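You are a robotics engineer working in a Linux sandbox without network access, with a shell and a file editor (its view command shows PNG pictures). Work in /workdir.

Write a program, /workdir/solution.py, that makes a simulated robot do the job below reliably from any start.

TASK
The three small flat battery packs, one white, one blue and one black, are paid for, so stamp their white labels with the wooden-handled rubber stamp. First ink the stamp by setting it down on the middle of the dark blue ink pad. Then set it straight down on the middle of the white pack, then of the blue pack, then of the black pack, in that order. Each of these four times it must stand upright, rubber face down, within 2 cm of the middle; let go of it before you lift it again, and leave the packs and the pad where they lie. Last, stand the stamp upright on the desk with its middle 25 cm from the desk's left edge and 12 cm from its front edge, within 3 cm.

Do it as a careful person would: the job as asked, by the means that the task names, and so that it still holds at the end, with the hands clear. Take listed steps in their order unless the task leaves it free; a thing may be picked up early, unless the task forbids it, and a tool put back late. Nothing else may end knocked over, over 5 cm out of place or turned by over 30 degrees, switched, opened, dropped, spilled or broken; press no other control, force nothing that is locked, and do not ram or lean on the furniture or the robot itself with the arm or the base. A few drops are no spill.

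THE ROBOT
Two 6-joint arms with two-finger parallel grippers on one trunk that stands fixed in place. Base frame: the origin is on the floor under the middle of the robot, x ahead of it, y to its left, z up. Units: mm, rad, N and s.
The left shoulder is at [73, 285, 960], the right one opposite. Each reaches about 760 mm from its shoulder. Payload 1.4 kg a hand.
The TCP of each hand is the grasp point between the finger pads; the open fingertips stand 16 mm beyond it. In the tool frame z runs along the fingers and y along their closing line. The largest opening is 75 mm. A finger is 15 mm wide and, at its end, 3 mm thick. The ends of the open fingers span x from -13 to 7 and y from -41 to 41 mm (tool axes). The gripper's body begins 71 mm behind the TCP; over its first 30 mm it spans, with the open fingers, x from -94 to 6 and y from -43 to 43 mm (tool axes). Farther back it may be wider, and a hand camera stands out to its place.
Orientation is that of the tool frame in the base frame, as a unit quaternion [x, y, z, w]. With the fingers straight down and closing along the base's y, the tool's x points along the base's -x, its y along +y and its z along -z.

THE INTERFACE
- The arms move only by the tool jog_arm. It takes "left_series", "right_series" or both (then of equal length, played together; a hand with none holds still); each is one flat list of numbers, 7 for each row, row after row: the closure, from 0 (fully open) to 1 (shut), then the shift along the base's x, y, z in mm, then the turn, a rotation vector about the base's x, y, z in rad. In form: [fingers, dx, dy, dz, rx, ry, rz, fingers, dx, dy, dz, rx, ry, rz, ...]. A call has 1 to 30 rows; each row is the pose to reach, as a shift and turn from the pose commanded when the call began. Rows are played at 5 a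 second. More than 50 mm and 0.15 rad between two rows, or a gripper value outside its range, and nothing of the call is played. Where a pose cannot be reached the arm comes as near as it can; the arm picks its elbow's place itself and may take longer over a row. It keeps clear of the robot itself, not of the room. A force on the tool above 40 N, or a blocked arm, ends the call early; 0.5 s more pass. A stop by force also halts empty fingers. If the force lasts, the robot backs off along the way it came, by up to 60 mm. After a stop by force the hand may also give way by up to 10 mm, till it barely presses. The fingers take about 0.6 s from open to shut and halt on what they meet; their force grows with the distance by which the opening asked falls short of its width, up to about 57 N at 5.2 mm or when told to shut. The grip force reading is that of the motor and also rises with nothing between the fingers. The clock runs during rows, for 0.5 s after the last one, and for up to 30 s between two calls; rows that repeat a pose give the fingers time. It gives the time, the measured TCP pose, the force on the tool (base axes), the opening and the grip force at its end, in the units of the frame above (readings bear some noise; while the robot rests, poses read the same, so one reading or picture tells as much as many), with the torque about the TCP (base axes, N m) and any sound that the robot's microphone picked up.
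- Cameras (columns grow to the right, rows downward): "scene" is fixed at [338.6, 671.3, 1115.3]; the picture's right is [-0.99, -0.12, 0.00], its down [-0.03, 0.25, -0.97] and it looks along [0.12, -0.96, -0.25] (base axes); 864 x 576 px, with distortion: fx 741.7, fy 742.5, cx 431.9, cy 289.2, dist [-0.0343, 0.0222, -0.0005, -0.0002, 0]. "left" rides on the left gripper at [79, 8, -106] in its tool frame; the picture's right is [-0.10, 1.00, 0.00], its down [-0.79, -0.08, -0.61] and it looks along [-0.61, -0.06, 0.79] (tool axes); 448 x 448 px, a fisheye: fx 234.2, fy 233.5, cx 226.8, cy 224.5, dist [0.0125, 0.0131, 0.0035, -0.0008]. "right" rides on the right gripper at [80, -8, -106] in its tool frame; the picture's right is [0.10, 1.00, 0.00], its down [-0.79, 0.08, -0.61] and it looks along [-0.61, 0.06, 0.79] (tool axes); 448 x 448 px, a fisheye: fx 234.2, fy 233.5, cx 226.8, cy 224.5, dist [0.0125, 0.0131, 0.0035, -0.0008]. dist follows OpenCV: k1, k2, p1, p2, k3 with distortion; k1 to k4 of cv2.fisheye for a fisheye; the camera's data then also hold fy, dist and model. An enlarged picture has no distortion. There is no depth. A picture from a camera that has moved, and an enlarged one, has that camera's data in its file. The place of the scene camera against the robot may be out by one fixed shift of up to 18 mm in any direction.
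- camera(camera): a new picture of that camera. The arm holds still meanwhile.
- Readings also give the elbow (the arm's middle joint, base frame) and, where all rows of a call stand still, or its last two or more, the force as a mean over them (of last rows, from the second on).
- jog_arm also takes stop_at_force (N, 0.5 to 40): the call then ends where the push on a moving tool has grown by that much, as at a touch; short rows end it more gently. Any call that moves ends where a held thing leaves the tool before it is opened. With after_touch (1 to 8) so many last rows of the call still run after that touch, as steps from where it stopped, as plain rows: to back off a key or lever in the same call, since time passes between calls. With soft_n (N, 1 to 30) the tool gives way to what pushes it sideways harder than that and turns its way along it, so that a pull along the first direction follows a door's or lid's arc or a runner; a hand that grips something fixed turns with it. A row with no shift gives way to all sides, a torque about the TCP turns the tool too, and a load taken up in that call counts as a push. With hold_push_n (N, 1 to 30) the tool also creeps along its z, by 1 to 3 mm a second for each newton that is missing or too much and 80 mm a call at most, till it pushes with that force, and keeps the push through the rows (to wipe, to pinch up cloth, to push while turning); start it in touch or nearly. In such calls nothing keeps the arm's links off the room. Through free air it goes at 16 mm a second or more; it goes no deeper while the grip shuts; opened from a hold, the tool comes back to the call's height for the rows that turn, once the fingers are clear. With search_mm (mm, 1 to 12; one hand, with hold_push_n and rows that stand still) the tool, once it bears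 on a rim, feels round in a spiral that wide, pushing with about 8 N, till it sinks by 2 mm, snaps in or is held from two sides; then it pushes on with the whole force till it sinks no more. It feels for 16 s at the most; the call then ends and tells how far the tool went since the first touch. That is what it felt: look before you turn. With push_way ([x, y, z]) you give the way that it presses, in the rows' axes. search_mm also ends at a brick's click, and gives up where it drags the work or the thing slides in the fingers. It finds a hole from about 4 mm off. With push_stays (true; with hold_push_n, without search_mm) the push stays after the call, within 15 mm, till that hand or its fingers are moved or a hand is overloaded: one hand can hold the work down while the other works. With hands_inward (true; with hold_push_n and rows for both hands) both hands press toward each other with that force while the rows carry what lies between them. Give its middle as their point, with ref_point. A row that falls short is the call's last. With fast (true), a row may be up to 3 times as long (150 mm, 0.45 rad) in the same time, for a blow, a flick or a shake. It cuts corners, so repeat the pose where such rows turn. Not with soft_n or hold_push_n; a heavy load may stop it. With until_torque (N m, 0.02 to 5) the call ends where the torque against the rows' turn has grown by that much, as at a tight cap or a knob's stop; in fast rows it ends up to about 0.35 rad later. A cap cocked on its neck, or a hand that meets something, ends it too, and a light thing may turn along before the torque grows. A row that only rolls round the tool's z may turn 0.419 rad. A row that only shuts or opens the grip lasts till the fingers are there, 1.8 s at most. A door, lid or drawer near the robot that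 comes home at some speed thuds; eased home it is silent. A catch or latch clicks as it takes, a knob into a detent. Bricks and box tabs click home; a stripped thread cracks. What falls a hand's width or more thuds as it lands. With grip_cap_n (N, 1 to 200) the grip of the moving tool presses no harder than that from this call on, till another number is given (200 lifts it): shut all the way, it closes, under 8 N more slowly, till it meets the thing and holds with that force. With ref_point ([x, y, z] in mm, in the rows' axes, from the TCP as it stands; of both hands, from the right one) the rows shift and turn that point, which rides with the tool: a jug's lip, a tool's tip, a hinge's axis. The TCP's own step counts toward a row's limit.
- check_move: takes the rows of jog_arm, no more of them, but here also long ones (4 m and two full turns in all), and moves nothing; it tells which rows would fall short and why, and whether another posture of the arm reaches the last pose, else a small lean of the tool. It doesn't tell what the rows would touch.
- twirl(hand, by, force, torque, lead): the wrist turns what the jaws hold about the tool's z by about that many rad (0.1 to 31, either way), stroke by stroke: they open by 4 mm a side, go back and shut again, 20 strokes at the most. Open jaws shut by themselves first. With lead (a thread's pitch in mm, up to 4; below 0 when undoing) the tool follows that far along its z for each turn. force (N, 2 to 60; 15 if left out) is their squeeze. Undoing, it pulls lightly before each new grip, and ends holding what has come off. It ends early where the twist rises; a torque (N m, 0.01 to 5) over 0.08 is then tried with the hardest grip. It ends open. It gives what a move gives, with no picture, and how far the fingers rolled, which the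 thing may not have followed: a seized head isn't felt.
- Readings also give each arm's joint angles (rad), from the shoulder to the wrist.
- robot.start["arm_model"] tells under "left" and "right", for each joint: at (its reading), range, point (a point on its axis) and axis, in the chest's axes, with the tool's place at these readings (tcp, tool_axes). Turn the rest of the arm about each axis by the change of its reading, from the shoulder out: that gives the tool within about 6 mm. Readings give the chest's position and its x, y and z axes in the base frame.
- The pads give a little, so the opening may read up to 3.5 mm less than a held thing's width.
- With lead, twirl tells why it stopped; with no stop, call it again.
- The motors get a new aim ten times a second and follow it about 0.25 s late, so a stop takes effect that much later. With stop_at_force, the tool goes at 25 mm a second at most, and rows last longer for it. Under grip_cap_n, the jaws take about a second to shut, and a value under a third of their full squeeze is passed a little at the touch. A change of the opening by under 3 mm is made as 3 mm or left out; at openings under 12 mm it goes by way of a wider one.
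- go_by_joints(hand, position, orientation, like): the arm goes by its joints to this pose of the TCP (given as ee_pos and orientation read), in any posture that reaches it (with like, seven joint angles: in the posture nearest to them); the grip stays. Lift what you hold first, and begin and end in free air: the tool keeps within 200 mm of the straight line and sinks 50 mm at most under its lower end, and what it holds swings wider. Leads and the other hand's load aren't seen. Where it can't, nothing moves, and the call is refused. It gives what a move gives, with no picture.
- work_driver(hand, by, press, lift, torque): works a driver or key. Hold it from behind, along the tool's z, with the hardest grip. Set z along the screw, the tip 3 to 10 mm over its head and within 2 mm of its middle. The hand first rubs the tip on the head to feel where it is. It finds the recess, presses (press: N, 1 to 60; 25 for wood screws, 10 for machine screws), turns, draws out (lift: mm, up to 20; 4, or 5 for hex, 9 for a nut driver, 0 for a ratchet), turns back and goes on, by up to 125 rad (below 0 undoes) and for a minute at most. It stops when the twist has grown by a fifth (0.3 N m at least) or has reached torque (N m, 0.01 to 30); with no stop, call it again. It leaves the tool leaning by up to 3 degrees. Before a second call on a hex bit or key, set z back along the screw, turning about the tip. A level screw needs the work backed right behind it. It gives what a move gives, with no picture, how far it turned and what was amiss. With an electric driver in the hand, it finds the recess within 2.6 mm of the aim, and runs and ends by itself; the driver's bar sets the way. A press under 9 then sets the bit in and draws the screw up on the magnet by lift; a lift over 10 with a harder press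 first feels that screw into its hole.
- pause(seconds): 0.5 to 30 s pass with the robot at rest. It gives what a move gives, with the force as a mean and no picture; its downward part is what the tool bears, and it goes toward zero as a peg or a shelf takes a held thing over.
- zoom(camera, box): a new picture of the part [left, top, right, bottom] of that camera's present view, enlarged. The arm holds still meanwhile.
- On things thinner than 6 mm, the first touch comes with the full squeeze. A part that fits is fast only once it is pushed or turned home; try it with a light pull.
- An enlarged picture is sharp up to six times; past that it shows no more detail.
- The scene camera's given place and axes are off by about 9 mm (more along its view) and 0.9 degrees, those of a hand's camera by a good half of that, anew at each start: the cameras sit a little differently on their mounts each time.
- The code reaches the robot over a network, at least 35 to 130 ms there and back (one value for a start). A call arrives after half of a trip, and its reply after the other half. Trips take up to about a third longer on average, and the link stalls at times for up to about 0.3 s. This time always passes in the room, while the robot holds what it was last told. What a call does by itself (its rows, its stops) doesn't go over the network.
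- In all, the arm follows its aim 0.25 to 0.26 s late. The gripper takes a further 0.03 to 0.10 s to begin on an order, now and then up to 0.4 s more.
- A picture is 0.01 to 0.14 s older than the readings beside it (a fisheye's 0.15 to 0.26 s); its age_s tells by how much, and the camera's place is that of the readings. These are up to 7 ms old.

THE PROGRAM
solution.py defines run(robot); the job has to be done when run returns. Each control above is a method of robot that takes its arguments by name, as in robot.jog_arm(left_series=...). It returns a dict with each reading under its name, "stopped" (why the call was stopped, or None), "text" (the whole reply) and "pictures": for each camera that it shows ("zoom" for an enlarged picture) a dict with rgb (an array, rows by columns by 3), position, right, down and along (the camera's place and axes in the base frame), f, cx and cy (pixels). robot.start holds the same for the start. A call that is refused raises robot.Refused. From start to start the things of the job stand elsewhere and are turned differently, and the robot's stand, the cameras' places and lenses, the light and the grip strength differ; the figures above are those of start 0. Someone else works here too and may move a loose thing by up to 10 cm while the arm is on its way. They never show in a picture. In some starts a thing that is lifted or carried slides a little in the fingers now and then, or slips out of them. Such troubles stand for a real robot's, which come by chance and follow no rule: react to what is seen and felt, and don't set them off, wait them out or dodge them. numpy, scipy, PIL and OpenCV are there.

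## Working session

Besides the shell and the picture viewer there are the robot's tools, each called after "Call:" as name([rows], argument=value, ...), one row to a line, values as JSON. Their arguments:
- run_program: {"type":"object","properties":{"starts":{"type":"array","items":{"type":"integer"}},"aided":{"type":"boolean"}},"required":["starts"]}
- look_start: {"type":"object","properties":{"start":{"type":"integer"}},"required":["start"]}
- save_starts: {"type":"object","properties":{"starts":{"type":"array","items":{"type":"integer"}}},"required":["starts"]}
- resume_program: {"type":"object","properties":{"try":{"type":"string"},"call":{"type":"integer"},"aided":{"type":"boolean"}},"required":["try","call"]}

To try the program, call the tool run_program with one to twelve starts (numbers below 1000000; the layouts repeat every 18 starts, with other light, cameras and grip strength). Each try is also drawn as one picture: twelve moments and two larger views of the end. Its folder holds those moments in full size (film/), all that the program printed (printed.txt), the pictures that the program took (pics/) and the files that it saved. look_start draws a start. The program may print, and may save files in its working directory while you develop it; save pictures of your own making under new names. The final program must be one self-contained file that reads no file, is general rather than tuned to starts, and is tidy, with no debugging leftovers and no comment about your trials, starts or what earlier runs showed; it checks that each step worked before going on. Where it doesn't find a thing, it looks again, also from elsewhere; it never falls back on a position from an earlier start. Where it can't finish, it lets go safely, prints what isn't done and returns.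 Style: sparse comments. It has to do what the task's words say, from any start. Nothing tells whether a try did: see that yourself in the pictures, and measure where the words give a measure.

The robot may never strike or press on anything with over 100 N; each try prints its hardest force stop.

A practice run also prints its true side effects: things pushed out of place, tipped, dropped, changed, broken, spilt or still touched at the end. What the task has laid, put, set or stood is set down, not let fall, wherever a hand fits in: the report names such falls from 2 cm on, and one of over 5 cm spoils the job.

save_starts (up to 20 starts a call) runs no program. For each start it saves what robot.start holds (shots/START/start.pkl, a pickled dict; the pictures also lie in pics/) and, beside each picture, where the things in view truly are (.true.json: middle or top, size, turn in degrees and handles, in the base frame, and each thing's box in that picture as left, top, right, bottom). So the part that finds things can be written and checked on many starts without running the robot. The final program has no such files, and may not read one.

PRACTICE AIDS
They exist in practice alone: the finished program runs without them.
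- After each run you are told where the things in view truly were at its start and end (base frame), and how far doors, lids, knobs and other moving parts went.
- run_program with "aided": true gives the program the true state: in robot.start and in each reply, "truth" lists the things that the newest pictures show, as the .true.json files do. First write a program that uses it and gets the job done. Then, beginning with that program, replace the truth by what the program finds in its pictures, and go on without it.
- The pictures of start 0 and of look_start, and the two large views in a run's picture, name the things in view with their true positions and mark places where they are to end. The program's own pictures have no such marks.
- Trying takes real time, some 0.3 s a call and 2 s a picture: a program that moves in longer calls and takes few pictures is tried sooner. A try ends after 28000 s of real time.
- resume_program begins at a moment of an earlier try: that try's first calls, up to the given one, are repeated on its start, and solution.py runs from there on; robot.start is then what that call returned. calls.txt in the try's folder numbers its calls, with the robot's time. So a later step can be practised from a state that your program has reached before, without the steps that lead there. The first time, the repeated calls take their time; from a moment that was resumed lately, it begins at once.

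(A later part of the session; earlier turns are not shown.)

View /tmp/a.png

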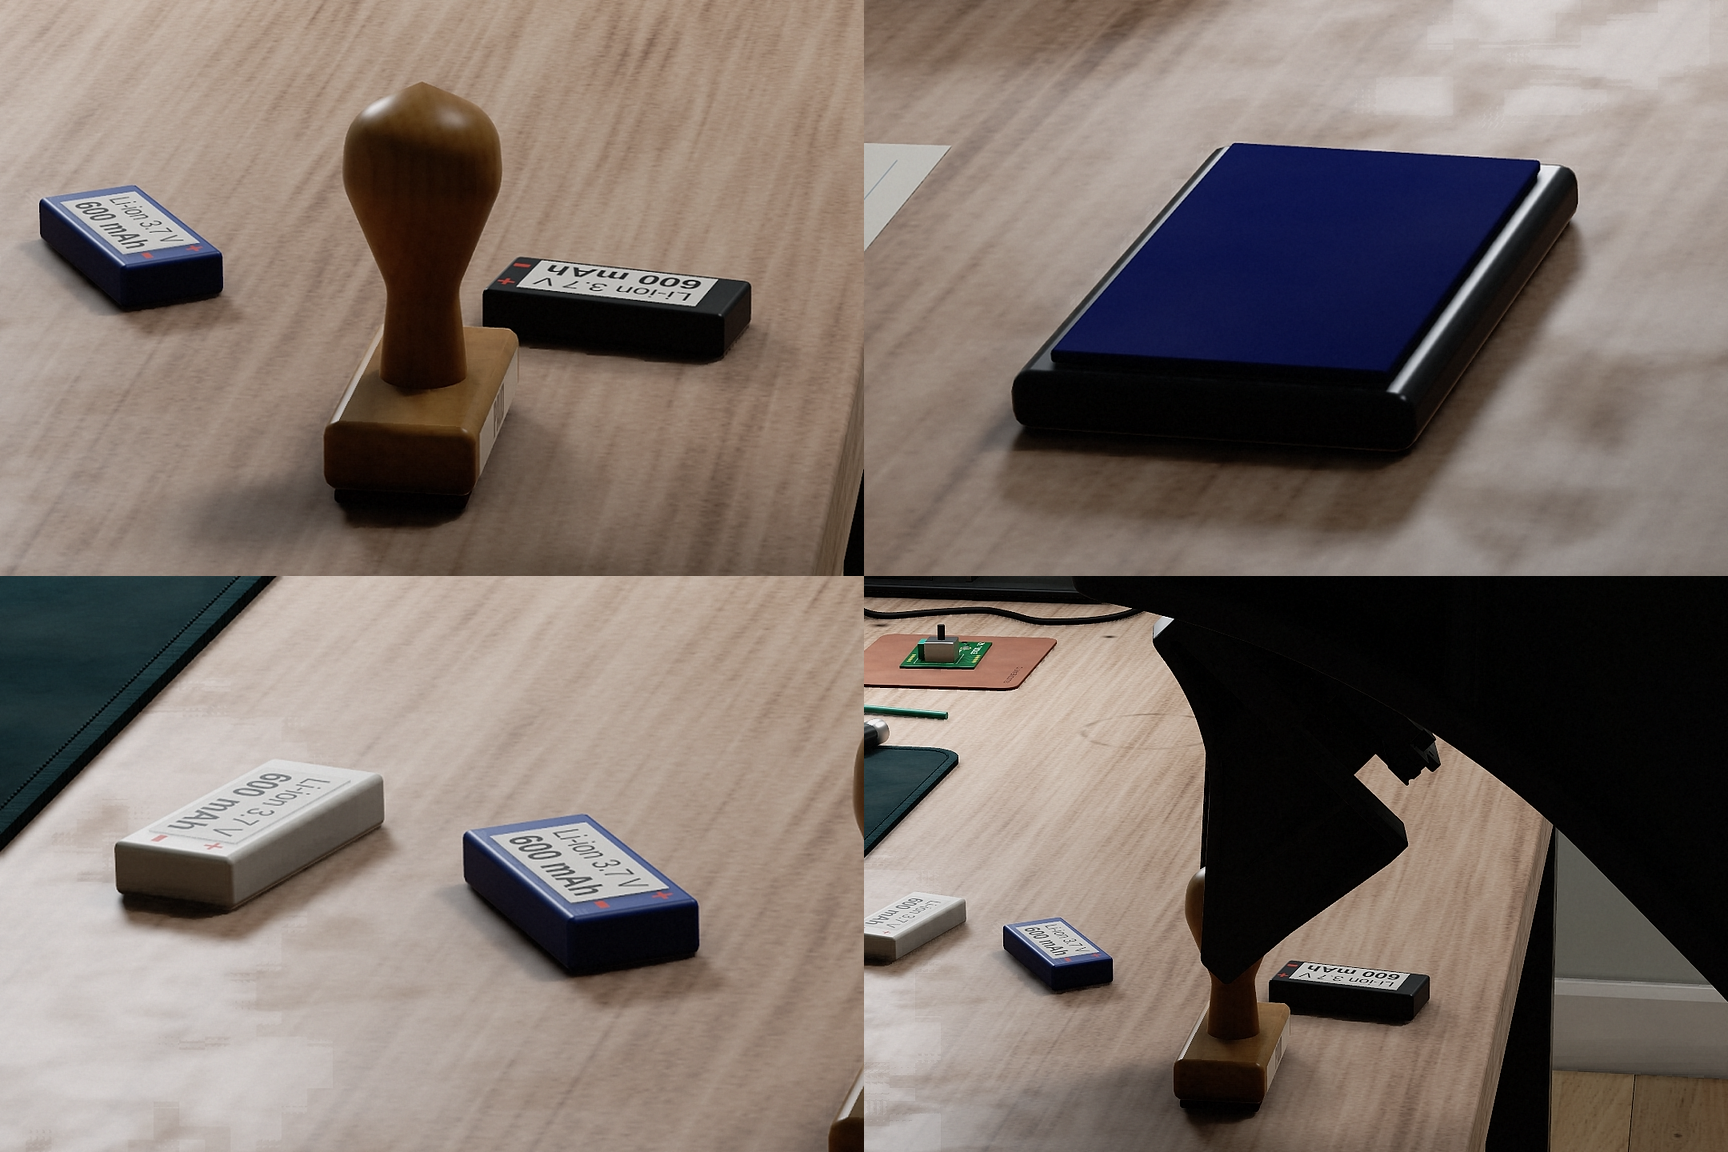

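View /tmp/b.png

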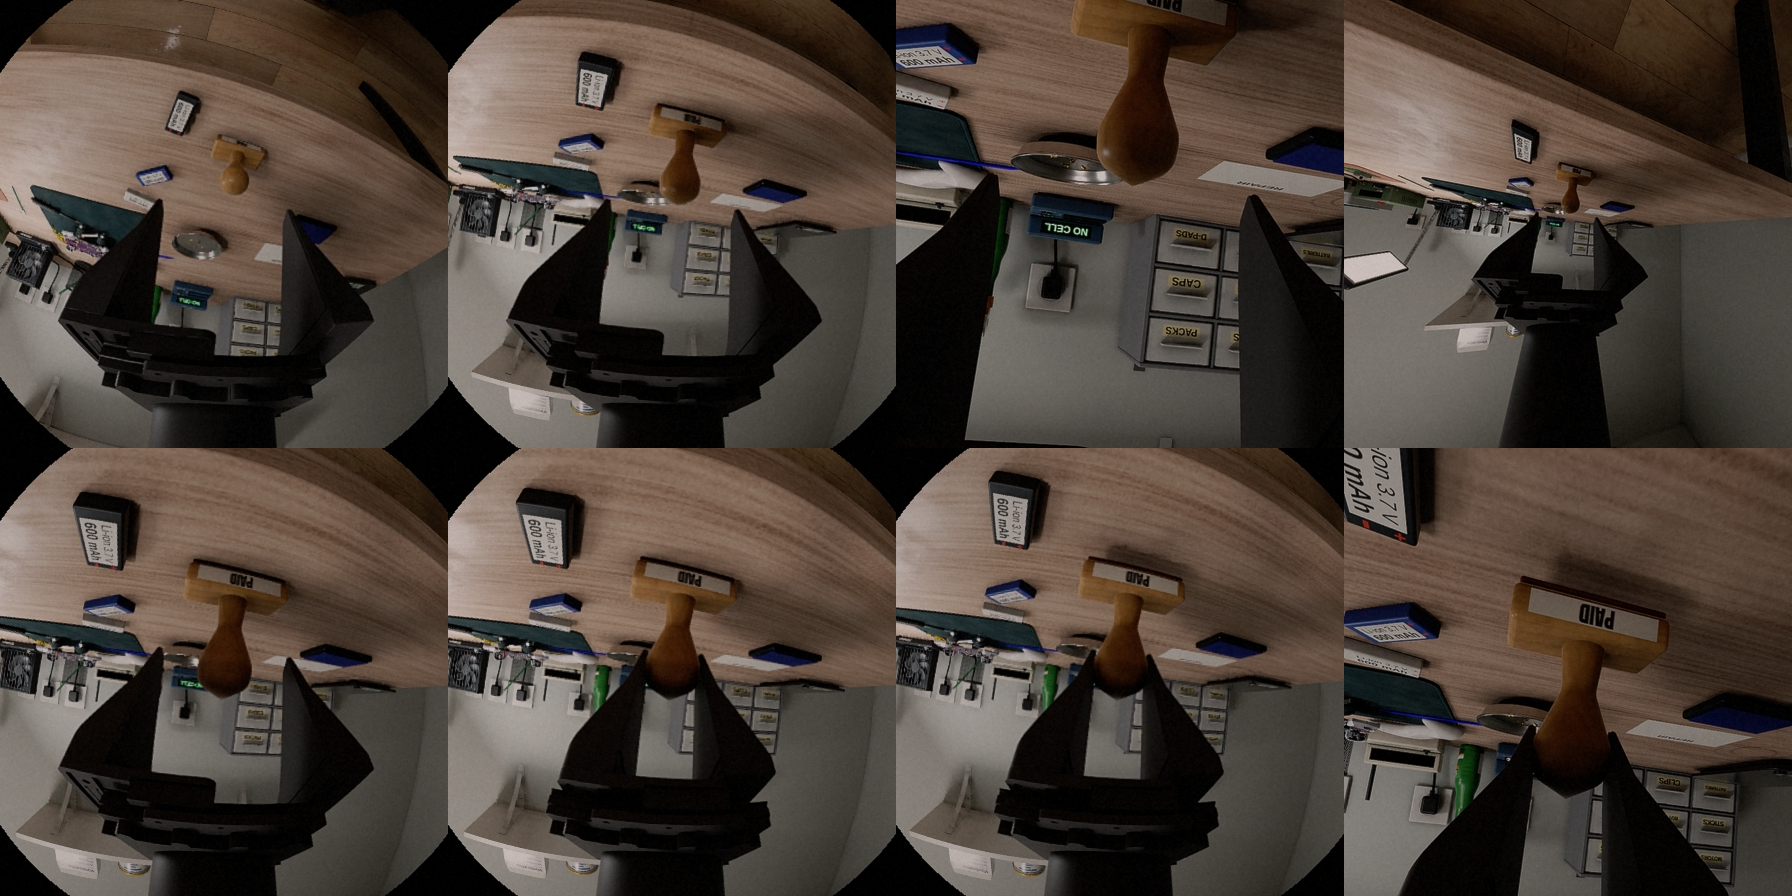

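```bash
mkdir -p /workdir/dev; cd /workdir/dev; cat > kin.py <<'EOF'
import numpy as np, pickle, json
from scipy.spatial.transform import Rotation as Rot
from scipy.optimize import least_squares
def start(s): return pickle.load(open(f'/workdir/shots/{s}/start.pkl','rb'))
def things(s):
    seen={}
    for c in ['scene','left','right']:
        for t in json.load(open(f'/workdir/shots/{s}/pics/000_{c}.true.json'))['things']: seen.setdefault(t['name'],t)
    return seen
def fk(m,q,chest=np.array([0,0,960.])):
    R=np.eye(3); t=np.zeros(3)
    for a,p,x,v in zip(m['at'],m['point'],m['axis'],q):
        x=np.array(x);p=np.array(p)
        if not x.any(): continue
        r=Rot.from_rotvec(x/np.linalg.norm(x)*(v-a)).as_matrix()
        t=t+R@(p-r@p); R=R@r
    return R@np.array(m['tcp'])+t+chest, R@np.array(m['tool_axes']).T
def toolR(az, tilt):
    z = np.array([np.sin(tilt), 0, -np.cos(tilt)]); y = np.array([0, 1., 0])
    return Rot.from_euler('z', az).as_matrix() @ np.column_stack([np.cross(y, z), y, z])
def ik(m,p,R):
    idx=[0,1,3,4,5,6]; lo=np.array(m['range'])[idx,0]; hi=np.array(m['range'])[idx,1]
    def f(x):
        q=np.zeros(7); q[idx]=x; P,Q=fk(m,q)
        return np.r_[P-p,300*Rot.from_matrix(Q@R.T).as_rotvec()]
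    r=least_squares(f,np.array(m['at'])[idx],bounds=(lo,hi)); return r.x,np.linalg.norm(r.fun)
EOF
cat > t1.py <<'EOF'
from kin import *
m=start(0)['arm_model']['right']
for tilt in (20,35,45,50,55,60,65):
    out=[]
    for r in (200,250,300,350,450,550,600,625,650,675,700,725):
        q,e=ik(m,np.array([60+r,-300,850.]),toolR(0,np.radians(tilt)))
        q2,e2=ik(m,np.array([60+r,-300,815.]),toolR(0,np.radians(tilt)))
        out.append(f'{r}:'+('(%.1f %.1f %.1f)'%tuple(q[1:4]) if max(e,e2)<1 else 'x%d'%max(e,e2)))
    print(tilt,' '.join(out))
for s in range(18):
    T=things(s); d=T['repair desk']['centre']
    P=[T[n]['centre'][:2] for n in ('rubber stamp','open ink pad','white cell pack','blue cell pack','black cell pack')]+[[d[0]-390+120,d[1]+800-250]]
    o=[]
    for a,b in zip(P,P[1:]):
        rs={h:[np.hypot(p[0]-60,p[1]-y) for p in (a,b)] for h,y in (('L',300),('R',-300))}
        h=min(rs,key=lambda h:max(rs[h])); o.append('%s %d-%d'%(h,*rs[h]))
    print(s,' | '.join(o))
EOF
python3 t1.py
cat > t2.py <<'EOF'
from kin import *
import itertools
def proj(c,P,dR=np.eye(3),dp=0):
    R=dR@np.column_stack([c['right'],c['down'],c['along']]); X=(P-c['position']-dp)@R
    r=np.hypot(X[:,0],X[:,1]); k=c['dist']
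    if c['model']=='fisheye':
        th=np.arctan2(r,X[:,2]); s=th*(1+k[0]*th**2+k[1]*th**4+k[2]*th**6+k[3]*th**8)/r
    else:
        r2=(r/X[:,2])**2; s=(1+k[0]*r2+k[1]*r2**2)/X[:,2]
    return np.c_[c['cx']+c['f']*X[:,0]*s,c['cy']+c['fy']*X[:,1]*s]
for s in range(18):
  d=start(s)
  for cam in ('scene','left','right'):
    T=[t for t in json.load(open(f'/workdir/shots/{s}/pics/000_{cam}.true.json'))['things'] if 'box' in t and t.get('tilt')==0 and t['size'][0]<140]
    c=d['pictures'][cam]
    def f(x):
        o=[]
        for t in T:
            C=np.array(list(itertools.product((-.5,.5),repeat=3)))*t['size']@Rot.from_euler('z',t['yaw'],degrees=True).as_matrix().T+t['centre']
            u=proj(c,C,Rot.from_rotvec(x[:3],degrees=True).as_matrix(),x[3:6]); o+=list(np.r_[u.min(0)-x[6],u.max(0)+x[6]]+x[7]*0-t['box'])
        return np.r_[o,x[3:6]/15,x[7]]
    r=least_squares(f,np.zeros(8),loss='soft_l1'); print(s,cam,len(T),np.round(r.x[:7],1),np.round(np.std(r.fun),2))
EOF
python3 t2.py
```

```text
20 200:(-0.3 2.6 0.5) 250:(-0.1 2.5 0.4) 300:(0.1 2.3 0.4) 350:(0.3 2.1 0.5) 450:(0.6 1.5 0.6) 550:(1.1 0.6 1.0) 600:x29 625:x48 650:x67 675:x86 700:x105 725:x124
35 200:(-0.6 2.8 0.3) 250:(-0.3 2.7 0.1) 300:(-0.1 2.5 0.1) 350:(0.1 2.4 0.1) 450:(0.4 1.9 0.2) 550:(0.8 1.3 0.4) 600:(1.0 0.9 0.6) 625:(1.3 0.4 0.9) 650:x18 675:x37 700:x57 725:x77
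45 200:x12 250:(-0.4 2.9 -0.1) 300:(-0.2 2.7 -0.2) 350:(0.0 2.5 -0.2) 450:(0.4 2.1 -0.1) 550:(0.7 1.6 0.1) 600:(0.9 1.3 0.2) 625:(1.0 1.0 0.3) 650:(1.1 0.8 0.5) 675:x6 700:x26 725:x46
50 200:x28 250:(-0.5 3.0 -0.2) 300:(-0.2 2.8 -0.3) 350:(0.0 2.6 -0.4) 450:(0.3 2.2 -0.3) 550:(0.6 1.7 -0.1) 600:(0.8 1.4 0.0) 625:(0.9 1.2 0.1) 650:(1.0 1.0 0.2) 675:(1.2 0.7 0.4) 700:x11 725:x31
55 200:x44 250:x15 300:(-0.2 2.9 -0.5) 350:(0.0 2.7 -0.5) 450:(0.3 2.3 -0.5) 550:(0.6 1.8 -0.3) 600:(0.8 1.5 -0.1) 625:(0.9 1.4 -0.1) 650:(1.0 1.2 0.0) 675:(1.1 0.9 0.2) 700:(1.3 0.5 0.4) 725:x17
60 200:x59 250:x31 300:(-0.2 3.0 -0.7) 350:(0.0 2.8 -0.7) 450:(0.3 2.4 -0.6) 550:(0.6 1.9 -0.4) 600:(0.8 1.6 -0.3) 625:(0.9 1.5 -0.2) 650:(0.9 1.3 -0.1) 675:(1.1 1.1 -0.0) 700:(1.2 0.8 0.1) 725:x4
65 200:x74 250:x47 300:x3 350:(0.1 2.9 -1.0) 450:(0.4 2.4 -0.8) 550:(0.6 2.0 -0.6) 600:(0.8 1.7 -0.5) 625:(0.8 1.6 -0.4) 650:(0.9 1.4 -0.3) 675:(1.0 1.2 -0.2) 700:(1.1 1.0 -0.1) 725:(1.3 0.6 0.1)
0 R 432-600 | R 600-573 | R 573-507 | R 507-394 | R 394-609
1 R 453-573 | R 573-494 | R 494-383 | R 383-360 | R 360-608
2 R 547-587 | R 587-463 | R 463-401 | R 401-332 | L 598-436
3 L 430-488 | R 562-461 | R 461-502 | R 502-512 | L 592-422
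4 R 449-559 | R 559-545 | R 545-471 | R 471-456 | L 585-470
5 L 474-555 | R 597-584 | R 584-536 | R 536-444 | L 555-470
6 R 441-563 | R 563-502 | R 502-410 | R 410-319 | R 319-608
7 L 492-551 | R 574-606 | R 606-426 | R 426-399 | L 586-483
8 L 539-666 | L 666-602 | R 539-610 | R 610-494 | L 650-531
9 R 465-510 | R 510-474 | R 474-575 | R 575-342 | R 342-608
10 R 434-514 | R 514-552 | R 552-412 | R 412-404 | R 404-609
11 R 483-615 | R 615-558 | R 558-432 | R 432-485 | R 485-609
12 R 423-563 | R 563-458 | R 458-528 | R 528-460 | R 460-609
13 R 560-623 | R 623-492 | R 492-460 | R 460-498 | L 607-501
14 R 548-550 | R 550-538 | R 538-565 | R 565-445 | L 505-483
15 L 580-668 | L 668-591 | R 563-543 | R 543-460 | L 694-519
16 R 576-634 | R 634-637 | R 637-553 | R 553-507 | R 507-648
17 R 530-648 | R 648-529 | R 529-444 | R 444-489 | R 489-648
0 scene 5 [ 0.7  0.6  0.1 -3.8  0.5 -3.6 -0.8] 1.43
0 left 3 [ 1.1 -1.6 -2.2  1.6  9.9  2.7 -1.1] 10.41
0 right 4 [-4.   1.6  1.5  0.7 -1.5 23.4 -0.5] 0.82
1 scene 7 [ 0.5 -0.5  0.7 11.   3.8 -2.9 -0.9] 3.24
1 left 5 [ 2.7 -0.6  1.2  7.9 -4.1 -9.7 -0.4] 0.59
1 right 7 [ 0.5  4.   0.5 10.6 -4.6  0.9 -2.4] 9.28
2 scene 6 [ 0.3  0.6 -0.1 -2.8 -8.5 -1.4 -1.3] 8.34
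2 left 6 [-0.1 -1.5  2.2 -2.9 -5.7 11.8 -0.8] 2.25
2 right 5 [  0.7   0.5  -0.3   5.9 -20.7   0.4  -2. ] 4.13
3 scene 7 [  0.5   1.    0.6  -6.9   9.3 -10.9  -1. ] 4.16
3 left 6 [  4.3   4.2   2.5  11.3 -22.8  37.2  -1.1] 3.2
3 right 6 [  4.6  -0.2   4.6   7.9 -45.9   0.3  -2.1] 6.29
4 scene 5 [ -0.5   0.3  -1.   -0.4   0.6 -12.2  -1. ] 2.06
4 left 5 [  2.5   0.6   1.4  -6.3 -28.3   8.2  -2.4] 3.3
4 right 5 [  0.6   3.1   3.2  12.3 -11.6  27.4  -0.7] 1.71
5 scene 5 [ 0.2  0.6  0.8 17.5  6.4 -0.2 -1.3] 2.44
5 left 5 [ -0.8  -2.5   4.4 -10.1 -27.1  13.   -1.3] 1.52
5 right 5 [ 2.3  3.5 -0.2  3.5 -6.4 55.9 -0.7] 4.39
6 scene 7 [ 1.7  0.4 -0.3 25.8 -4.  -5.6 -1.1] 6.1
6 left 5 [ 4.   2.3  1.7  7.3  6.5 43.5 -0.4] 2.59
6 right 7 [ 1.9  0.3 -3.  -3.6 -0.6  5.9 -0.9] 5.29
7 scene 7 [-0.4  0.9  0.7 -3.1 -7.8 -7.5 -1.2] 14.75
7 left 5 [  1.2   2.1   3.8  -1.7 -12.6  20.4  -0.9] 4.19
7 right 7 [ -0.3   1.8   0.8  13.1 -10.8   9.8  -2. ] 9.58
8 scene 6 [  0.   -0.1  -0.7 -20.2  16.  -18.6  -0.9] 2.1
8 left 6 [ 2.2 -2.2 -0.2  3.9 -7.5  5.7 -0.8] 4.25
8 right 4 [ -0.3  -4.1   3.3 -17.7   6.7  -2.3  -0. ] 0.61
9 scene 7 [ 0.1  0.7 -1.2 -1.5 21.2 -6.5 -1.1] 5.41
9 left 6 [ 5.1  6.8 -3.1 11.6 -7.8 40.9 -1.4] 5.36
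9 right 6 [  2.9   5.1   1.   19.8 -22.   -2.3  -1.9] 4.83
10 scene 6 [ -0.7   0.   -0.  -16.1  -9.6  -6.   -1.4] 9.21
10 left 4 [  7.3   5.3   5.6  33.7 -59.6  22.   -5.6] 9.07
10 right 6 [ 2.2  3.1 -2.3  3.8  5.7 26.6 -1.4] 4.76
11 scene 5 [ 1.1  1.6 -0.3  6.5 -5.6 -5.5 -0.8] 2.32
11 left 3 [ 0.3 -0.5  3.3 -3.3 -6.4 -0.9 -0.3] 0.3
11 right 5 [-0.4  1.7 -3.1  6.9 10.4 18.7 -0.8] 3.11
12 scene 6 [ 0.3  1.4  0.1 -4.9 -4.1 13.8 -0.9] 2.8
12 left 3 [  6.4   5.9   1.4   2.8 -32.1  81.1  -1.4] 8.71
12 right 5 [-0.9  2.   0.4  6.9 -2.4 -5.7 -2. ] 4.39
13 scene 6 [ -0.1   0.7   0.1   5.2  -6.7 -12.3  -0.9] 6.01
13 left 5 [ 1.4 -0.3 -1.1  6.6  0.3  2.5 -1. ] 5.09
13 right 6 [-1.6  4.4 -0.3  9.7 -6.7 30.7 -0.6] 2.78
14 scene 6 [ -0.7   0.2   0.3  31.5 -25.9  32.3  -0.7] 8.82
14 left 6 [ 0.3 -0.6 -5.  -4.2 -2.4 19.9 -0.1] 1.99
14 right 6 [ 1.9 -1.4 -0.8  5.8 -5.7  2.  -1.4] 8.26
15 scene 6 [ 0.6  1.9 -0.1 19.2  6.5  1.3 -1.9] 3.83
15 left 4 [  1.5   0.8   2.2  10.4 -14.8   1.   -2.3] 1.75
15 right 5 [-2.5  6.7  2.  -2.7  4.2 50.6 -2.9] 3.54
16 scene 5 [-0.6  0.2  0.4 10.1 -3.4 -1.3 -1.3] 1.79
16 left 5 [ -1.4  -2.2   0.5 -15.2  -5.2   3.7  -0.2] 1.27
16 right 4 [-0.6  1.5  0.3  0.5  1.6 46.4 -0.9] 1.47
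17 scene 5 [ -0.4   0.8   0.1 -10.  -22.4   1.8  -0.6] 2.17
17 left 4 [  6.5   1.9   6.3   3.5 -38.9  16.5  -0.6] 1.79
17 right 4 [ -1.9  -0.9  -0.5 -15.7   3.3  13.1  -1.6] 3.16
```

```bash
cd /workdir; cat > solution.py <<'EOF'
import numpy as np, pickle
from scipy.spatial.transform import Rotation as Rot
BASE = {'left': np.array([60., 300.]), 'right': np.array([60., -300.])}
UP = np.array([0, 0, 1.])
def toolR(az, tilt):
    z = np.array([np.sin(tilt), 0, -np.cos(tilt)]); y = np.array([0, 1., 0])
    return Rot.from_euler('z', az).as_matrix() @ np.column_stack([np.cross(y, z), y, z])
def radial(h, p, tilt):
    d = np.array(p[:2]) - BASE[h]
    return toolR(np.arctan2(d[1], d[0]), tilt)
def proj(c, P):
    X = (np.atleast_2d(P)-c['position'])@np.column_stack([c['right'], c['down'], c['along']])
    r = np.hypot(X[:, 0], X[:, 1]); k = c['dist']; th = np.arctan2(r, X[:, 2])
    s = th*(1+k[0]*th**2+k[1]*th**4+k[2]*th**6+k[3]*th**8)/r
    return np.c_[c['cx']+c['f']*X[:, 0]*s, c['cy']+c['fy']*X[:, 1]*s]

class Job:
    def __init__(s, robot):
        s.robot = robot; s.r = robot.start; s.log = []; s.T = {}; s.grip = {'left': 0., 'right': 0.}
        s.cmd = {h: s.pos(h) for h in BASE}
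        s.note(robot.start, 'start')
    def note(s, r, tag, **kw):
        for t in r.get('truth', []): s.T[t['name']] = t
        if 'left_ee_pos' in r: s.r = r
        s.log.append(dict(tag=tag, reply=r, state={k: v for k, v in s.r.items() if k not in ('pictures', 'truth', 'text', 'arm_model')}, T=dict(s.T), cmd={h: v.copy() for h, v in s.cmd.items()}, **kw))
    def pos(s, h): return np.array(s.r[h+'_ee_pos'])
    def rot(s, h): return Rot.from_quat(s.r[h+'_orientation']).as_matrix()
    def tilt(s, h):
        d = s.pos(h)[:2]-BASE[h]; z = s.rot(h)[:, 2]
        return np.arctan2(z[:2]@d/np.linalg.norm(d), -z[2])
    def jog(s, h, rows, **kw):
        r = s.robot.jog_arm(**{h+'_series': [float(v) for row in rows for v in row]}, **kw)
        s.cmd[h] = s.cmd[h]+np.array(rows[-1][1:4])
        s.note(r, 'jog', hand=h, rows=rows)
        if r['stopped']: print('STOPPED', r['stopped'])
        return r
    def shift(s, h, d, step=10., **kw):
        n = int(np.linalg.norm(d)/step)+1
        return s.jog(h, [[s.grip[h], *(np.array(d)*i/n), 0, 0, 0] for i in range(1, n+1)], **kw)
    def go(s, h, p, tilt, step=35.):
        p = np.array(p, float); p0, R0, t0 = s.pos(h), s.rot(h), s.tilt(h)
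        off = Rot.from_matrix(R0@radial(h, p0, t0).T).as_rotvec()
        ang = Rot.from_matrix(radial(h, p, tilt)@R0.T).magnitude()
        n = min(30, int(max(np.linalg.norm(p-p0)/step, ang/0.08))+1)
        rows = []
        for i in range(1, n+1):
            u = i/n; q = p0+(p-p0)*u
            R = Rot.from_rotvec(off*(1-u)).as_matrix()@radial(h, q, t0+(tilt-t0)*u)
            rows.append([s.grip[h], *(q-p0), *Rot.from_matrix(R@R0.T).as_rotvec()])
        s.jog(h, rows)
        print('  go', h, np.round(p), 'err', np.round(s.pos(h)-p, 1), 'lag', np.round(s.cmd[h]-s.pos(h), 1), 'F', s.r[h+'_wrist_force'])
    def fingers(s, h, g):
        s.grip[h] = g; s.jog(h, [[g, 0, 0, 0, 0, 0, 0]])
    def look(s, h, tag, zoom=None, **kw):
        r = s.robot.camera(camera=h); s.note(r, tag, hand=h, **kw)
        if zoom is not None:
            u = proj(r['pictures'][h], zoom)[0]
            box = np.clip([u[0]-85, u[1]-85, u[0]+85, u[1]+85], 0, 447)
            s.note(s.robot.zoom(camera=h, box=[int(v) for v in box]), tag+'_zoom', hand=h, **kw)
    def park(s, h):
        p = s.pos(h)
        if p[2] < 900: s.go(h, [*(p[:2]+(BASE[h]-p[:2])*0.12), 920], s.tilt(h))
        s.go(h, [290, BASE[h][1]*1.1, 990], 0.1)
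    def stamp(s): return s.T['rubber stamp']
    def carry(s, target, held_by):
        a = np.array(s.stamp()['centre'][:2]); b = target()[:2]
        far = {h: max(np.linalg.norm(a-BASE[h]), np.linalg.norm(b-BASE[h])) for h in BASE}
        h = min(far, key=lambda h: far[h]-(25 if h == held_by else 0))
        tilt = np.radians(np.interp(far[h], [620, 700], [45, 60]))
        if held_by and held_by != h: s.park(held_by)
        print('CARRY', h, round(np.degrees(tilt)), a, b)
        knob = np.array(s.stamp()['handles'][0])
        R = radial(h, knob, tilt)
        if held_by != h: s.go(h, knob-R[:, 2]*50+UP*50, tilt)
        s.go(h, knob-R[:, 2]*45+UP*10, tilt)
        s.look(h, 'pregrasp')
        for k in range(3):
            knob = np.array(s.stamp()['handles'][0])
            s.go(h, knob, tilt, 15)
            if np.linalg.norm(s.pos(h)-knob) < 2.5: break
        s.look(h, 'grasp', knob-UP*25)
        s.fingers(h, 1.)
        print('  width', s.r[h+'_width'])
        z0 = s.stamp()['foot_top_z'][0]; dz = s.pos(h)[2]-z0
        s.shift(h, UP*(798-z0+6))
        s.look(h, 'lifted')
        print('  lifted', s.stamp(), s.pos(h))
        if s.r[h+'_width'] < 20: return h
        t = target()
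        off = s.pos(h)[:2]-np.array(s.stamp()['centre'][:2])
        s.go(h, [*t[:2], 798+dz], tilt, 20)
        s.look(h, 'hover', t+UP*20)
        print('  hover', s.stamp()['centre'], s.stamp()['foot_top_z'], s.stamp()['tilt'], 'tcp-handle', np.round(s.pos(h)-s.stamp()['handles'][0], 1))
        for gap in (14, 6):
            t = target(); st = s.stamp()
            s.go(h, s.pos(h)+np.r_[t[:2]-st['centre'][:2], t[2]+gap-st['foot_top_z'][0]], tilt, 8)
            s.look(h, 'low')
            print('  low', np.array(s.stamp()['centre'][:2])-target()[:2], s.stamp()['foot_top_z'][0]-t[2])
        t = target(); st = s.stamp()
        d = np.r_[t[:2]-st['centre'][:2], t[2]-3-st['foot_top_z'][0]]
        for k in range(3):
            s.shift(h, d, 4); d = -UP*4
            print('  down', s.pos(h), 'lag', np.round(s.cmd[h]-s.pos(h), 1), 'F', s.r[h+'_wrist_force'], s.stamp()['centre'], s.stamp()['foot_top_z'], s.stamp()['tilt'])
        s.shift(h, UP*9)
        print('  relax', s.pos(h), 'lag', np.round(s.cmd[h]-s.pos(h), 1))
        s.fingers(h, 0.)
        print('  open', s.pos(h), s.stamp()['centre'], s.stamp()['tilt'])
        s.go(h, s.pos(h)-s.rot(h)[:, 2]*45+UP*15, tilt, 15)
        s.look(h, 'after')
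        print('  AFTER', np.array(s.stamp()['centre'][:2])-target()[:2], s.stamp()['tilt'], s.stamp()['foot_top_z'], 'target moved', target()-t)
        return h

def run(robot):
    s = Job(robot)
    try:
        d = s.T['repair desk']['centre']; front, left = d[0]-390, d[1]+800
        s.go('left', [440, 330, 980], 0.0); s.look('left', 'corner_high')
        s.go('left', [front+95, left-20, 860], 0.0); s.go('left', [front+95, left-20, 805], 0.0); s.look('left', 'corner_low')
        s.go('left', [front+95, left-250, 900], 0.0);
        s.go('left', [450, 60, 950], 0.1); s.look('left', 'survey')
        s.park('left')
        s.go('right', [480, -150, 950], 0.1); s.look('right', 'survey')
        s.note(robot.camera(camera='scene'), 'scene')
        h = 'right'
        for n in ('open ink pad', 'white cell pack', 'blue cell pack', 'black cell pack'):
            h = s.carry(lambda: np.r_[s.T[n]['centre'][:2], s.T[n]['foot_top_z'][1]], h)
        h = s.carry(lambda: np.array([front+120, left-250, 760.]), h)
        s.park(h)
    finally:
        pickle.dump(s.log, open('log.pkl', 'wb'))
EOF
cp solution.py dev/aided.py
```

```text
(no output)
```

Call:
run_program(starts=[15], aided=true)

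```text
start 15: the program ran to its end; ended at 111 s after 129 calls; force stops 0; side effects: none; picture: runs/003_start15/film.png
truly, at the start (base frame, mm): rubber stamp middle [582.0, 47.0, 799.0], turned -90.0 degrees; open ink pad middle [664.0, 13.0, 765.0], turned 127.0 degrees; white cell pack middle [553.0, -27.0, 765.0], turned -89.0 degrees; blue cell pack middle [582.0, -148.0, 765.0], turned 58.0 degrees; black cell pack middle [514.0, -225.0, 765.0], turned 178.0 degrees; repair desk middle [840.0, -350.0, 380.0], turned -90.0 degrees; screw dish middle [765.0, -115.0, 772.0], turned -90.0 degrees
truly, at the end (base frame, mm): rubber stamp middle [560.0, 176.0, 799.0], turned -73.0 degrees; open ink pad middle [664.0, 13.0, 765.0], turned 127.0 degrees; white cell pack middle [553.0, -27.0, 765.0], turned -89.0 degrees; blue cell pack middle [585.0, -147.0, 765.0], turned 59.0 degrees; black cell pack middle [514.0, -225.0, 765.0], turned 178.0 degrees; repair desk middle [840.0, -350.0, 380.0], turned -90.0 degrees
truly, parts that move: parts scale tare button slides from 0 (shut) to 2 (open) mm: -0 at the start, -0 to -0 on the way, -0 at the end; inner thumbstick turns from 0 (shut) to 22 (open) degrees: 0 at the start, 0 to 0 on the way, 0 at the end
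-223.  848.] err [ 2.7 -1.1 10.6] lag [-0.6 -1.6 -3.7] F [-0.7, 1.4, 0.6]
  low [3. 0.] 25.0
  go right [ 515. -224.  840.] err [-0.8 -1.1 -0.9] lag [ 0.2 -0.5 -2.8] F [-2.8, 1.0, 0.9]
  low [-1. -2.] 6.0
  down [ 517.1 -224.2  832.7] lag [-2.1  0.2 -5.7] F [-1.0, -0.1, 3.2] [517.0, -226.0, 809.0] [770.0, 849.0] 1
  down [ 519.8 -222.6  832.6] lag [-4.8 -1.4 -9.6] F [3.1, 0.4, 1.8] [520.0, -225.0, 809.0] [769.0, 849.0] 1
  down [ 522.3 -222.9  832.3] lag [ -7.3  -1.1 -13.3] F [-0.2, -0.4, 5.0] [523.0, -225.0, 809.0] [770.0, 849.0] 1
  relax [ 522.3 -223.1  833.3] lag [-7.3 -0.9 -5.3]
  open [ 517.  -223.7  829.3] [523.0, -224.0, 809.0] 0
  go right [ 485. -229.  876.] err [-0.   0.1 -3.3] lag [-2.  -0.4  2.1] F [6.2, 0.4, -0.8]
  AFTER [9. 1.] 0 [770.0, 848.0] target moved [0. 0. 0.]
CARRY right 60 [ 523. -224.] [570. 200.]
  go right [ 485. -230.  864.] err [-0.5  0.2  4.4] lag [-1.5 -0.6 -2.3] F [3.1, 2.3, -0.3]
  go right [ 523. -224.  831.] err [-4.6 -0.2 -2.5] lag [ 3.1 -0.4  0.2] F [-4.1, -1.1, 3.3]
  go right [ 523. -224.  831.] err [0.4 0.1 0.9] lag [ 2.7 -0.5 -0.7] F [-1.7, 0.5, 0.4]
  width 28.8
  lifted {'name': 'rubber stamp', 'centre': [519.0, -226.0, 831.0], 'size': [62.0, 32.0, 78.0], 'yaw': -107.0, 'tilt': 2, 'foot_top_z': [792.0, 871.0], 'handles': [[520.0, -226.0, 853.0]]} [ 520.8 -224.4  855.4]
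  go right [570. 200. 860.] err [ 5.9 -0.3 17.7] lag [-0.6  0.3 -7.9] F [-12.5, -10.6, 0.3]
  hover [572.0, 178.0, 822.0] [782.0, 863.0] 3 tcp-handle [ 2.9 20.7 33.8]
  go right [574. 222. 870.] err [ -3.6 -20.7 -18.8] lag [ 3.  21.  10.9] F [-4.0, -3.8, 1.5]
  low [ -5. -23.] 12.0
  go right [575. 224. 845.] err [ -8.2 -24.8 -12.2] lag [11.2 45.8 23.1] F [1.7, 0.2, -4.4]
  low [ -1. -19.] 19.0
  down [568.6 204.1 835.9] lag [10.7 59.9 -2. ] F [-0.5, -1.0, -4.1] [574.0, 189.0, 829.0] [790.0, 868.0] 1
  down [573.  208.9 854. ] lag [  6.3  55.1 -24.1] F [2.7, 1.8, -2.1] [568.0, 184.0, 800.0] [760.0, 841.0] 3
  down [581.6 217.7 898.9] lag [ -2.3  46.3 -73. ] F [-7.4, -7.8, 4.2] [569.0, 185.0, 800.0] [760.0, 840.0] 2
  relax [573.6 208.9 865.8] lag [  5.7  55.1 -30.9]
  open [562.6 200.  826.8] [560.0, 176.0, 799.0] 0
  go right [536. 174. 867.] err [ 7.4  7.8 16.2] lag [ 9.3 56.2 -8.1] F [5.6, 5.3, -0.3]
  AFTER [-10. -24.] 0 [760.0, 838.0] target moved [0. 0. 0.]
  go right [485. 124. 920.] err [ 2.5  3.4 14. ] lag [  6.8  52.8 -22.1] F [5.2, 5.6, 0.0]
  go right [ 290. -330.  990.] err [-2.8 -1.1  4.3] lag [  9.6  53.9 -26.4] F [-5.7, 1.4, -4.8]
```

```bash
cd /workdir; cut -c1-200 runs/003_start15/printed.txt | head -125
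```

```text
  go left [440. 330. 980.] err [-0.7  0.3  1.7] lag [ 0.7 -0.3 -1.7] F [-10.3, -0.9, -4.0]
  go left [545. 430. 860.] err [-43.7 -42.9  53.6] lag [ 44.4  42.6 -55.3] F [-9.4, -2.5, -2.8]
  go left [545. 430. 805.] err [-22.  -22.   50.8] lag [  66.4   64.6 -106.1] F [-7.2, -2.1, -0.3]
  go left [545. 200. 900.] err [-15.6 139.  -40.9] lag [ 82.  -74.4 -65.2] F [7.5, -0.4, -1.1]
  go left [450.  60. 950.] err [ 3.5 26.7  4.9] lag [  78.5 -101.1  -70.1] F [-3.0, 1.3, -0.3]
  go left [290. 330. 990.] err [ 1.9  3.2 -4.7] lag [  76.6 -104.3  -65.4] F [5.2, 1.0, 1.4]
  go right [ 480. -150.  950.] err [1.9 1.9 1.3] lag [-1.9 -2.  -1.3] F [-14.6, -3.9, -6.0]
CARRY right 56 [582.  47.] [664.  13.]
  go right [551.  26. 856.] err [-0.4 -2.8  6.2] lag [-1.5  0.8 -7.5] F [-4.2, -2.2, 2.0]
  go right [582.  47. 821.] err [-1.1 -1.9 -4.1] lag [-0.4  2.7 -3.4] F [-9.0, -5.6, 1.7]
  go right [582.  47. 821.] err [0.7 0.6 0.4] lag [-1.1  2.1 -3.8] F [-3.4, -1.4, 1.0]
  width 28.8
  lifted {'name': 'rubber stamp', 'centre': [582.0, 37.0, 821.0], 'size': [62.0, 32.0, 78.0], 'yaw': -88.0, 'tilt': 2, 'foot_top_z': [781.0, 861.0], 'handles': [[583.0, 37.0, 843.0]]} [578.3  46.6 844
  go right [664.  13. 859.] err [ 1.3  4.7 21. ] lag [ 2.  -1.6 -3.9] F [-12.3, -6.6, -1.2]
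  hover [668.0, 12.0, 857.0] [818.0, 897.0] 2 tcp-handle [-1.7  5.7  1.3]
  go right [661.  19. 847.] err [ 0.4 -2.2  0. ] lag [ 1.6  0.6 -3.9] F [-3.1, -1.4, 2.0]
  low [-1. -3.] 15.0
  go right [663.  20. 838.] err [-1.4 -1.7 -2.4] lag [ 3.   2.3 -1.5] F [-11.4, -6.0, 0.6]
  low [-1. -3.] 2.0
  down [664.5  20.9 832.8] lag [ 0.8  2.2 -3.4] F [-3.9, -2.6, 1.1] [667.0, 12.0, 810.0] [771.0, 849.0] 1
  down [665.4  21.9 832.7] lag [-0.1  1.2 -7.3] F [-1.6, -1.7, 1.3] [669.0, 13.0, 810.0] [771.0, 849.0] 0
  down [666.4  22.3 832.2] lag [ -1.1   0.8 -10.8] F [-8.6, -4.2, 3.2] [670.0, 13.0, 810.0] [771.0, 849.0] 0
  relax [666.4  22.2 833. ] lag [-1.1  0.9 -2.6]
  open [666.8  22.5 832.3] [670.0, 13.0, 810.0] 0
  go right [633.   5. 872.] err [ -2.6  -1.4 -10.8] lag [1.1 1.9 8.9] F [8.4, 4.2, -1.2]
  AFTER [6. 0.] 0 [771.0, 849.0] target moved [0. 0. 0.]
CARRY right 57 [670.  13.] [553. -27.]
  go right [636.  -4. 866.] err [-2.3  4.4 -0.5] lag [ 3.4 -2.4  9.4] F [11.5, 6.0, -1.6]
  go right [670.  13. 832.] err [ 2.9  0.3 16.4] lag [ 0.5 -2.7 -7. ] F [1.0, 1.2, 0.7]
  go right [670.  13. 832.] err [ 0.9 -2.2 -0.8] lag [-0.4 -0.5 -6.2] F [-11.5, -5.2, 0.0]
  go right [670.  13. 832.] err [ 1.1 -0.5  0.2] lag [-1.5 -0.  -6.4] F [-7.9, -4.4, 0.9]
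  width 29.2
  lifted {'name': 'rubber stamp', 'centre': [665.0, 1.0, 812.0], 'size': [62.0, 32.0, 78.0], 'yaw': -93.0, 'tilt': 3, 'foot_top_z': [771.0, 852.0], 'handles': [[666.0, 2.0, 833.0]]} [663.8   9.5 835.7
  go right [553. -27. 860.] err [ 5.   0.1 13. ] lag [ 0.8  2.9 10.1] F [7.4, 2.8, -0.7]
  hover [562.0, -35.0, 849.0] [810.0, 889.0] 1 tcp-handle [-4.   8.1  1.5]
  go right [549. -19. 846.] err [ 2.3  1.1 14.8] lag [-1.5  1.8 -4.7] F [-1.5, -0.9, 3.0]
  low [3. 1.] 30.0
  go right [548. -19. 837.] err [-1.4  0.2 -1.8] lag [-0.1  1.6 -2.9] F [1.1, -0.1, 1.2]
  low [-2.  0.] 5.0
  down [548.8 -18.  830.5] lag [ 0.   1.  -5.9] F [-3.6, -2.8, 2.3] [553.0, -26.0, 809.0] [770.0, 848.0] 0
  down [550.4 -16.8 830.7] lag [ -1.6  -0.2 -10.1] F [-2.2, -1.3, 3.1] [555.0, -25.0, 809.0] [770.0, 849.0] 1
  down [552.5 -15.9 830.9] lag [ -3.7  -1.1 -14.3] F [-4.2, -1.6, 3.8] [557.0, -23.0, 810.0] [770.0, 849.0] 1
  relax [552.4 -15.5 831.6] lag [-3.6 -1.5 -6. ]
  open [550.1 -16.8 828.6] [557.0, -23.0, 809.0] 0
  go right [517. -36. 868.] err [ 0.8  0.7 -6.4] lag [-2.1 -0.9  3.4] F [6.5, 3.2, -1.4]
  AFTER [4. 4.] 0 [770.0, 848.0] target moved [0. 0. 0.]
CARRY right 45 [557. -23.] [ 582. -148.]
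  go right [529. -38. 873.] err [-4.6  1.2  6.2] lag [ 2.5 -2.1 -2.8] F [-6.8, -5.3, -0.1]
  go right [557. -23. 831.] err [-1.  -1.6 -0.3] lag [ 3.5 -0.5 -2.5] F [-8.8, -4.2, 1.8]
  width 29.2
  lifted {'name': 'rubber stamp', 'centre': [557.0, -31.0, 825.0], 'size': [62.0, 32.0, 78.0], 'yaw': -87.0, 'tilt': 2, 'foot_top_z': [784.0, 865.0], 'handles': [[558.0, -31.0, 846.0]]} [554.1 -25.7 8
  go right [ 582. -148.  859.] err [2.3 1.3 3.6] lag [ 3.1 -0.7 10.8] F [0.4, 1.2, -2.0]
  hover [587.0, -150.0, 840.0] [801.0, 879.0] 0 tcp-handle [-2.7  3.3  0.8]
  go right [ 579. -145.  846.] err [ 2.  -2.4  7.3] lag [1.1 1.7 3.5] F [6.6, 2.7, -0.4]
  low [ 2. -2.] 20.0
  go right [ 579. -145.  839.] err [1.8 0.2 9.6] lag [-0.7  1.5 -6.1] F [0.1, 1.0, 1.4]
  low [ 3. -2.] 18.0
  down [ 581.3 -142.8  831.3] lag [-3.9  1.4 -9.7] F [0.9, -0.5, 3.6] [585.0, -148.0, 810.0] [770.0, 850.0] 2
  down [ 582.5 -142.3  831.2] lag [ -5.1   0.9 -13.6] F [0.6, -0.3, 3.9] [587.0, -148.0, 810.0] [770.0, 850.0] 2
  down [ 584.7 -141.6  831.3] lag [ -7.3   0.2 -17.7] F [-1.0, -0.4, 4.9] [589.0, -147.0, 810.0] [770.0, 851.0] 3
  relax [ 584.9 -141.5  832. ] lag [-7.5  0.1 -9.4]
  open [ 580.9 -141.9  828.9] [590.0, -146.0, 809.0] 0
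  go right [ 549. -151.  875.] err [-0.1 -0.1 -9.2] lag [-3.4  0.5  2.9] F [5.1, 1.8, -0.5]
  AFTER [5. 1.] 0 [770.0, 848.0] target moved [3. 1. 0.]
CARRY right 45 [ 590. -146.] [ 514. -225.]
  go right [ 559. -155.  873.] err [-6.8  1.5 -2.1] lag [ 3.5 -1.   5. ] F [-0.1, -0.1, -1.2]
  go right [ 590. -146.  831.] err [ 0.2 -0.2  6.9] lag [ 3.3 -0.8 -1.9] F [-9.2, -1.8, 1.0]
  go right [ 590. -146.  831.] err [1.2 0.1 1.8] lag [ 2.1 -0.9 -3.7] F [-2.4, -0.3, 1.4]
  width 28.8
  lifted {'name': 'rubber stamp', 'centre': [587.0, -150.0, 826.0], 'size': [62.0, 32.0, 78.0], 'yaw': -100.0, 'tilt': 3, 'foot_top_z': [787.0, 866.0], 'handles': [[589.0, -150.0, 848.0]]} [ 588.3 -14
  go right [ 514. -225.  862.] err [2.9 2.7 6. ] lag [ 2.1 -2.7  6.9] F [5.5, 1.1, -2.1]
  hover [516.0, -224.0, 843.0] [804.0, 883.0] 1 tcp-handle [-0.1  2.7  3.1]
  go right [ 515. -223.  848.] err [ 2.7 -1.1 10.6] lag [-0.6 -1.6 -3.7] F [-0.7, 1.4, 0.6]
  low [3. 0.] 25.0
  go right [ 515. -224.  840.] err [-0.8 -1.1 -0.9] lag [ 0.2 -0.5 -2.8] F [-2.8, 1.0, 0.9]
  low [-1. -2.] 6.0
  down [ 517.1 -224.2  832.7] lag [-2.1  0.2 -5.7] F [-1.0, -0.1, 3.2] [517.0, -226.0, 809.0] [770.0, 849.0] 1
  down [ 519.8 -222.6  832.6] lag [-4.8 -1.4 -9.6] F [3.1, 0.4, 1.8] [520.0, -225.0, 809.0] [769.0, 849.0] 1
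  down [ 522.3 -222.9  832.3] lag [ -7.3  -1.1 -13.3] F [-0.2, -0.4, 5.0] [523.0, -225.0, 809.0] [770.0, 849.0] 1
  relax [ 522.3 -223.1  833.3] lag [-7.3 -0.9 -5.3]
  open [ 517.  -223.7  829.3] [523.0, -224.0, 809.0] 0
  go right [ 485. -229.  876.] err [-0.   0.1 -3.3] lag [-2.  -0.4  2.1] F [6.2, 0.4, -0.8]
  AFTER [9. 1.] 0 [770.0, 848.0] target moved [0. 0. 0.]
CARRY right 60 [ 523. -224.] [570. 200.]
  go right [ 485. -230.  864.] err [-0.5  0.2  4.4] lag [-1.5 -0.6 -2.3] F [3.1, 2.3, -0.3]
  go right [ 523. -224.  831.] err [-4.6 -0.2 -2.5] lag [ 3.1 -0.4  0.2] F [-4.1, -1.1, 3.3]
  go right [ 523. -224.  831.] err [0.4 0.1 0.9] lag [ 2.7 -0.5 -0.7] F [-1.7, 0.5, 0.4]
  width 28.8
  lifted {'name': 'rubber stamp', 'centre': [519.0, -226.0, 831.0], 'size': [62.0, 32.0, 78.0], 'yaw': -107.0, 'tilt': 2, 'foot_top_z': [792.0, 871.0], 'handles': [[520.0, -226.0, 853.0]]} [ 520.8 -22
  go right [570. 200. 860.] err [ 5.9 -0.3 17.7] lag [-0.6  0.3 -7.9] F [-12.5, -10.6, 0.3]
  hover [572.0, 178.0, 822.0] [782.0, 863.0] 3 tcp-handle [ 2.9 20.7 33.8]
  go right [574. 222. 870.] err [ -3.6 -20.7 -18.8] lag [ 3.  21.  10.9] F [-4.0, -3.8, 1.5]
  low [ -5. -23.] 12.0
  go right [575. 224. 845.] err [ -8.2 -24.8 -12.2] lag [11.2 45.8 23.1] F [1.7, 0.2, -4.4]
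  low [ -1. -19.] 19.0
  down [568.6 204.1 835.9] lag [10.7 59.9 -2. ] F [-0.5, -1.0, -4.1] [574.0, 189.0, 829.0] [790.0, 868.0] 1
  down [573.  208.9 854. ] lag [  6.3  55.1 -24.1] F [2.7, 1.8, -2.1] [568.0, 184.0, 800.0] [760.0, 841.0] 3
  down [581.6 217.7 898.9] lag [ -2.3  46.3 -73. ] F [-7.4, -7.8, 4.2] [569.0, 185.0, 800.0] [760.0, 840.0] 2
  relax [573.6 208.9 865.8] lag [  5.7  55.1 -30.9]
  open [562.6 200.  826.8] [560.0, 176.0, 799.0] 0
  go right [536. 174. 867.] err [ 7.4  7.8 16.2] lag [ 9.3 56.2 -8.1] F [5.6, 5.3, -0.3]
  AFTER [-10. -24.] 0 [760.0, 838.0] target moved [0. 0. 0.]
  go right [485. 124. 920.] err [ 2.5  3.4 14. ] lag [  6.8  52.8 -22.1] F [5.2, 5.6, 0.0]
  go right [ 290. -330.  990.] err [-2.8 -1.1  4.3] lag [  9.6  53.9 -26.4] F [-5.7, 1.4, -4.8]
```

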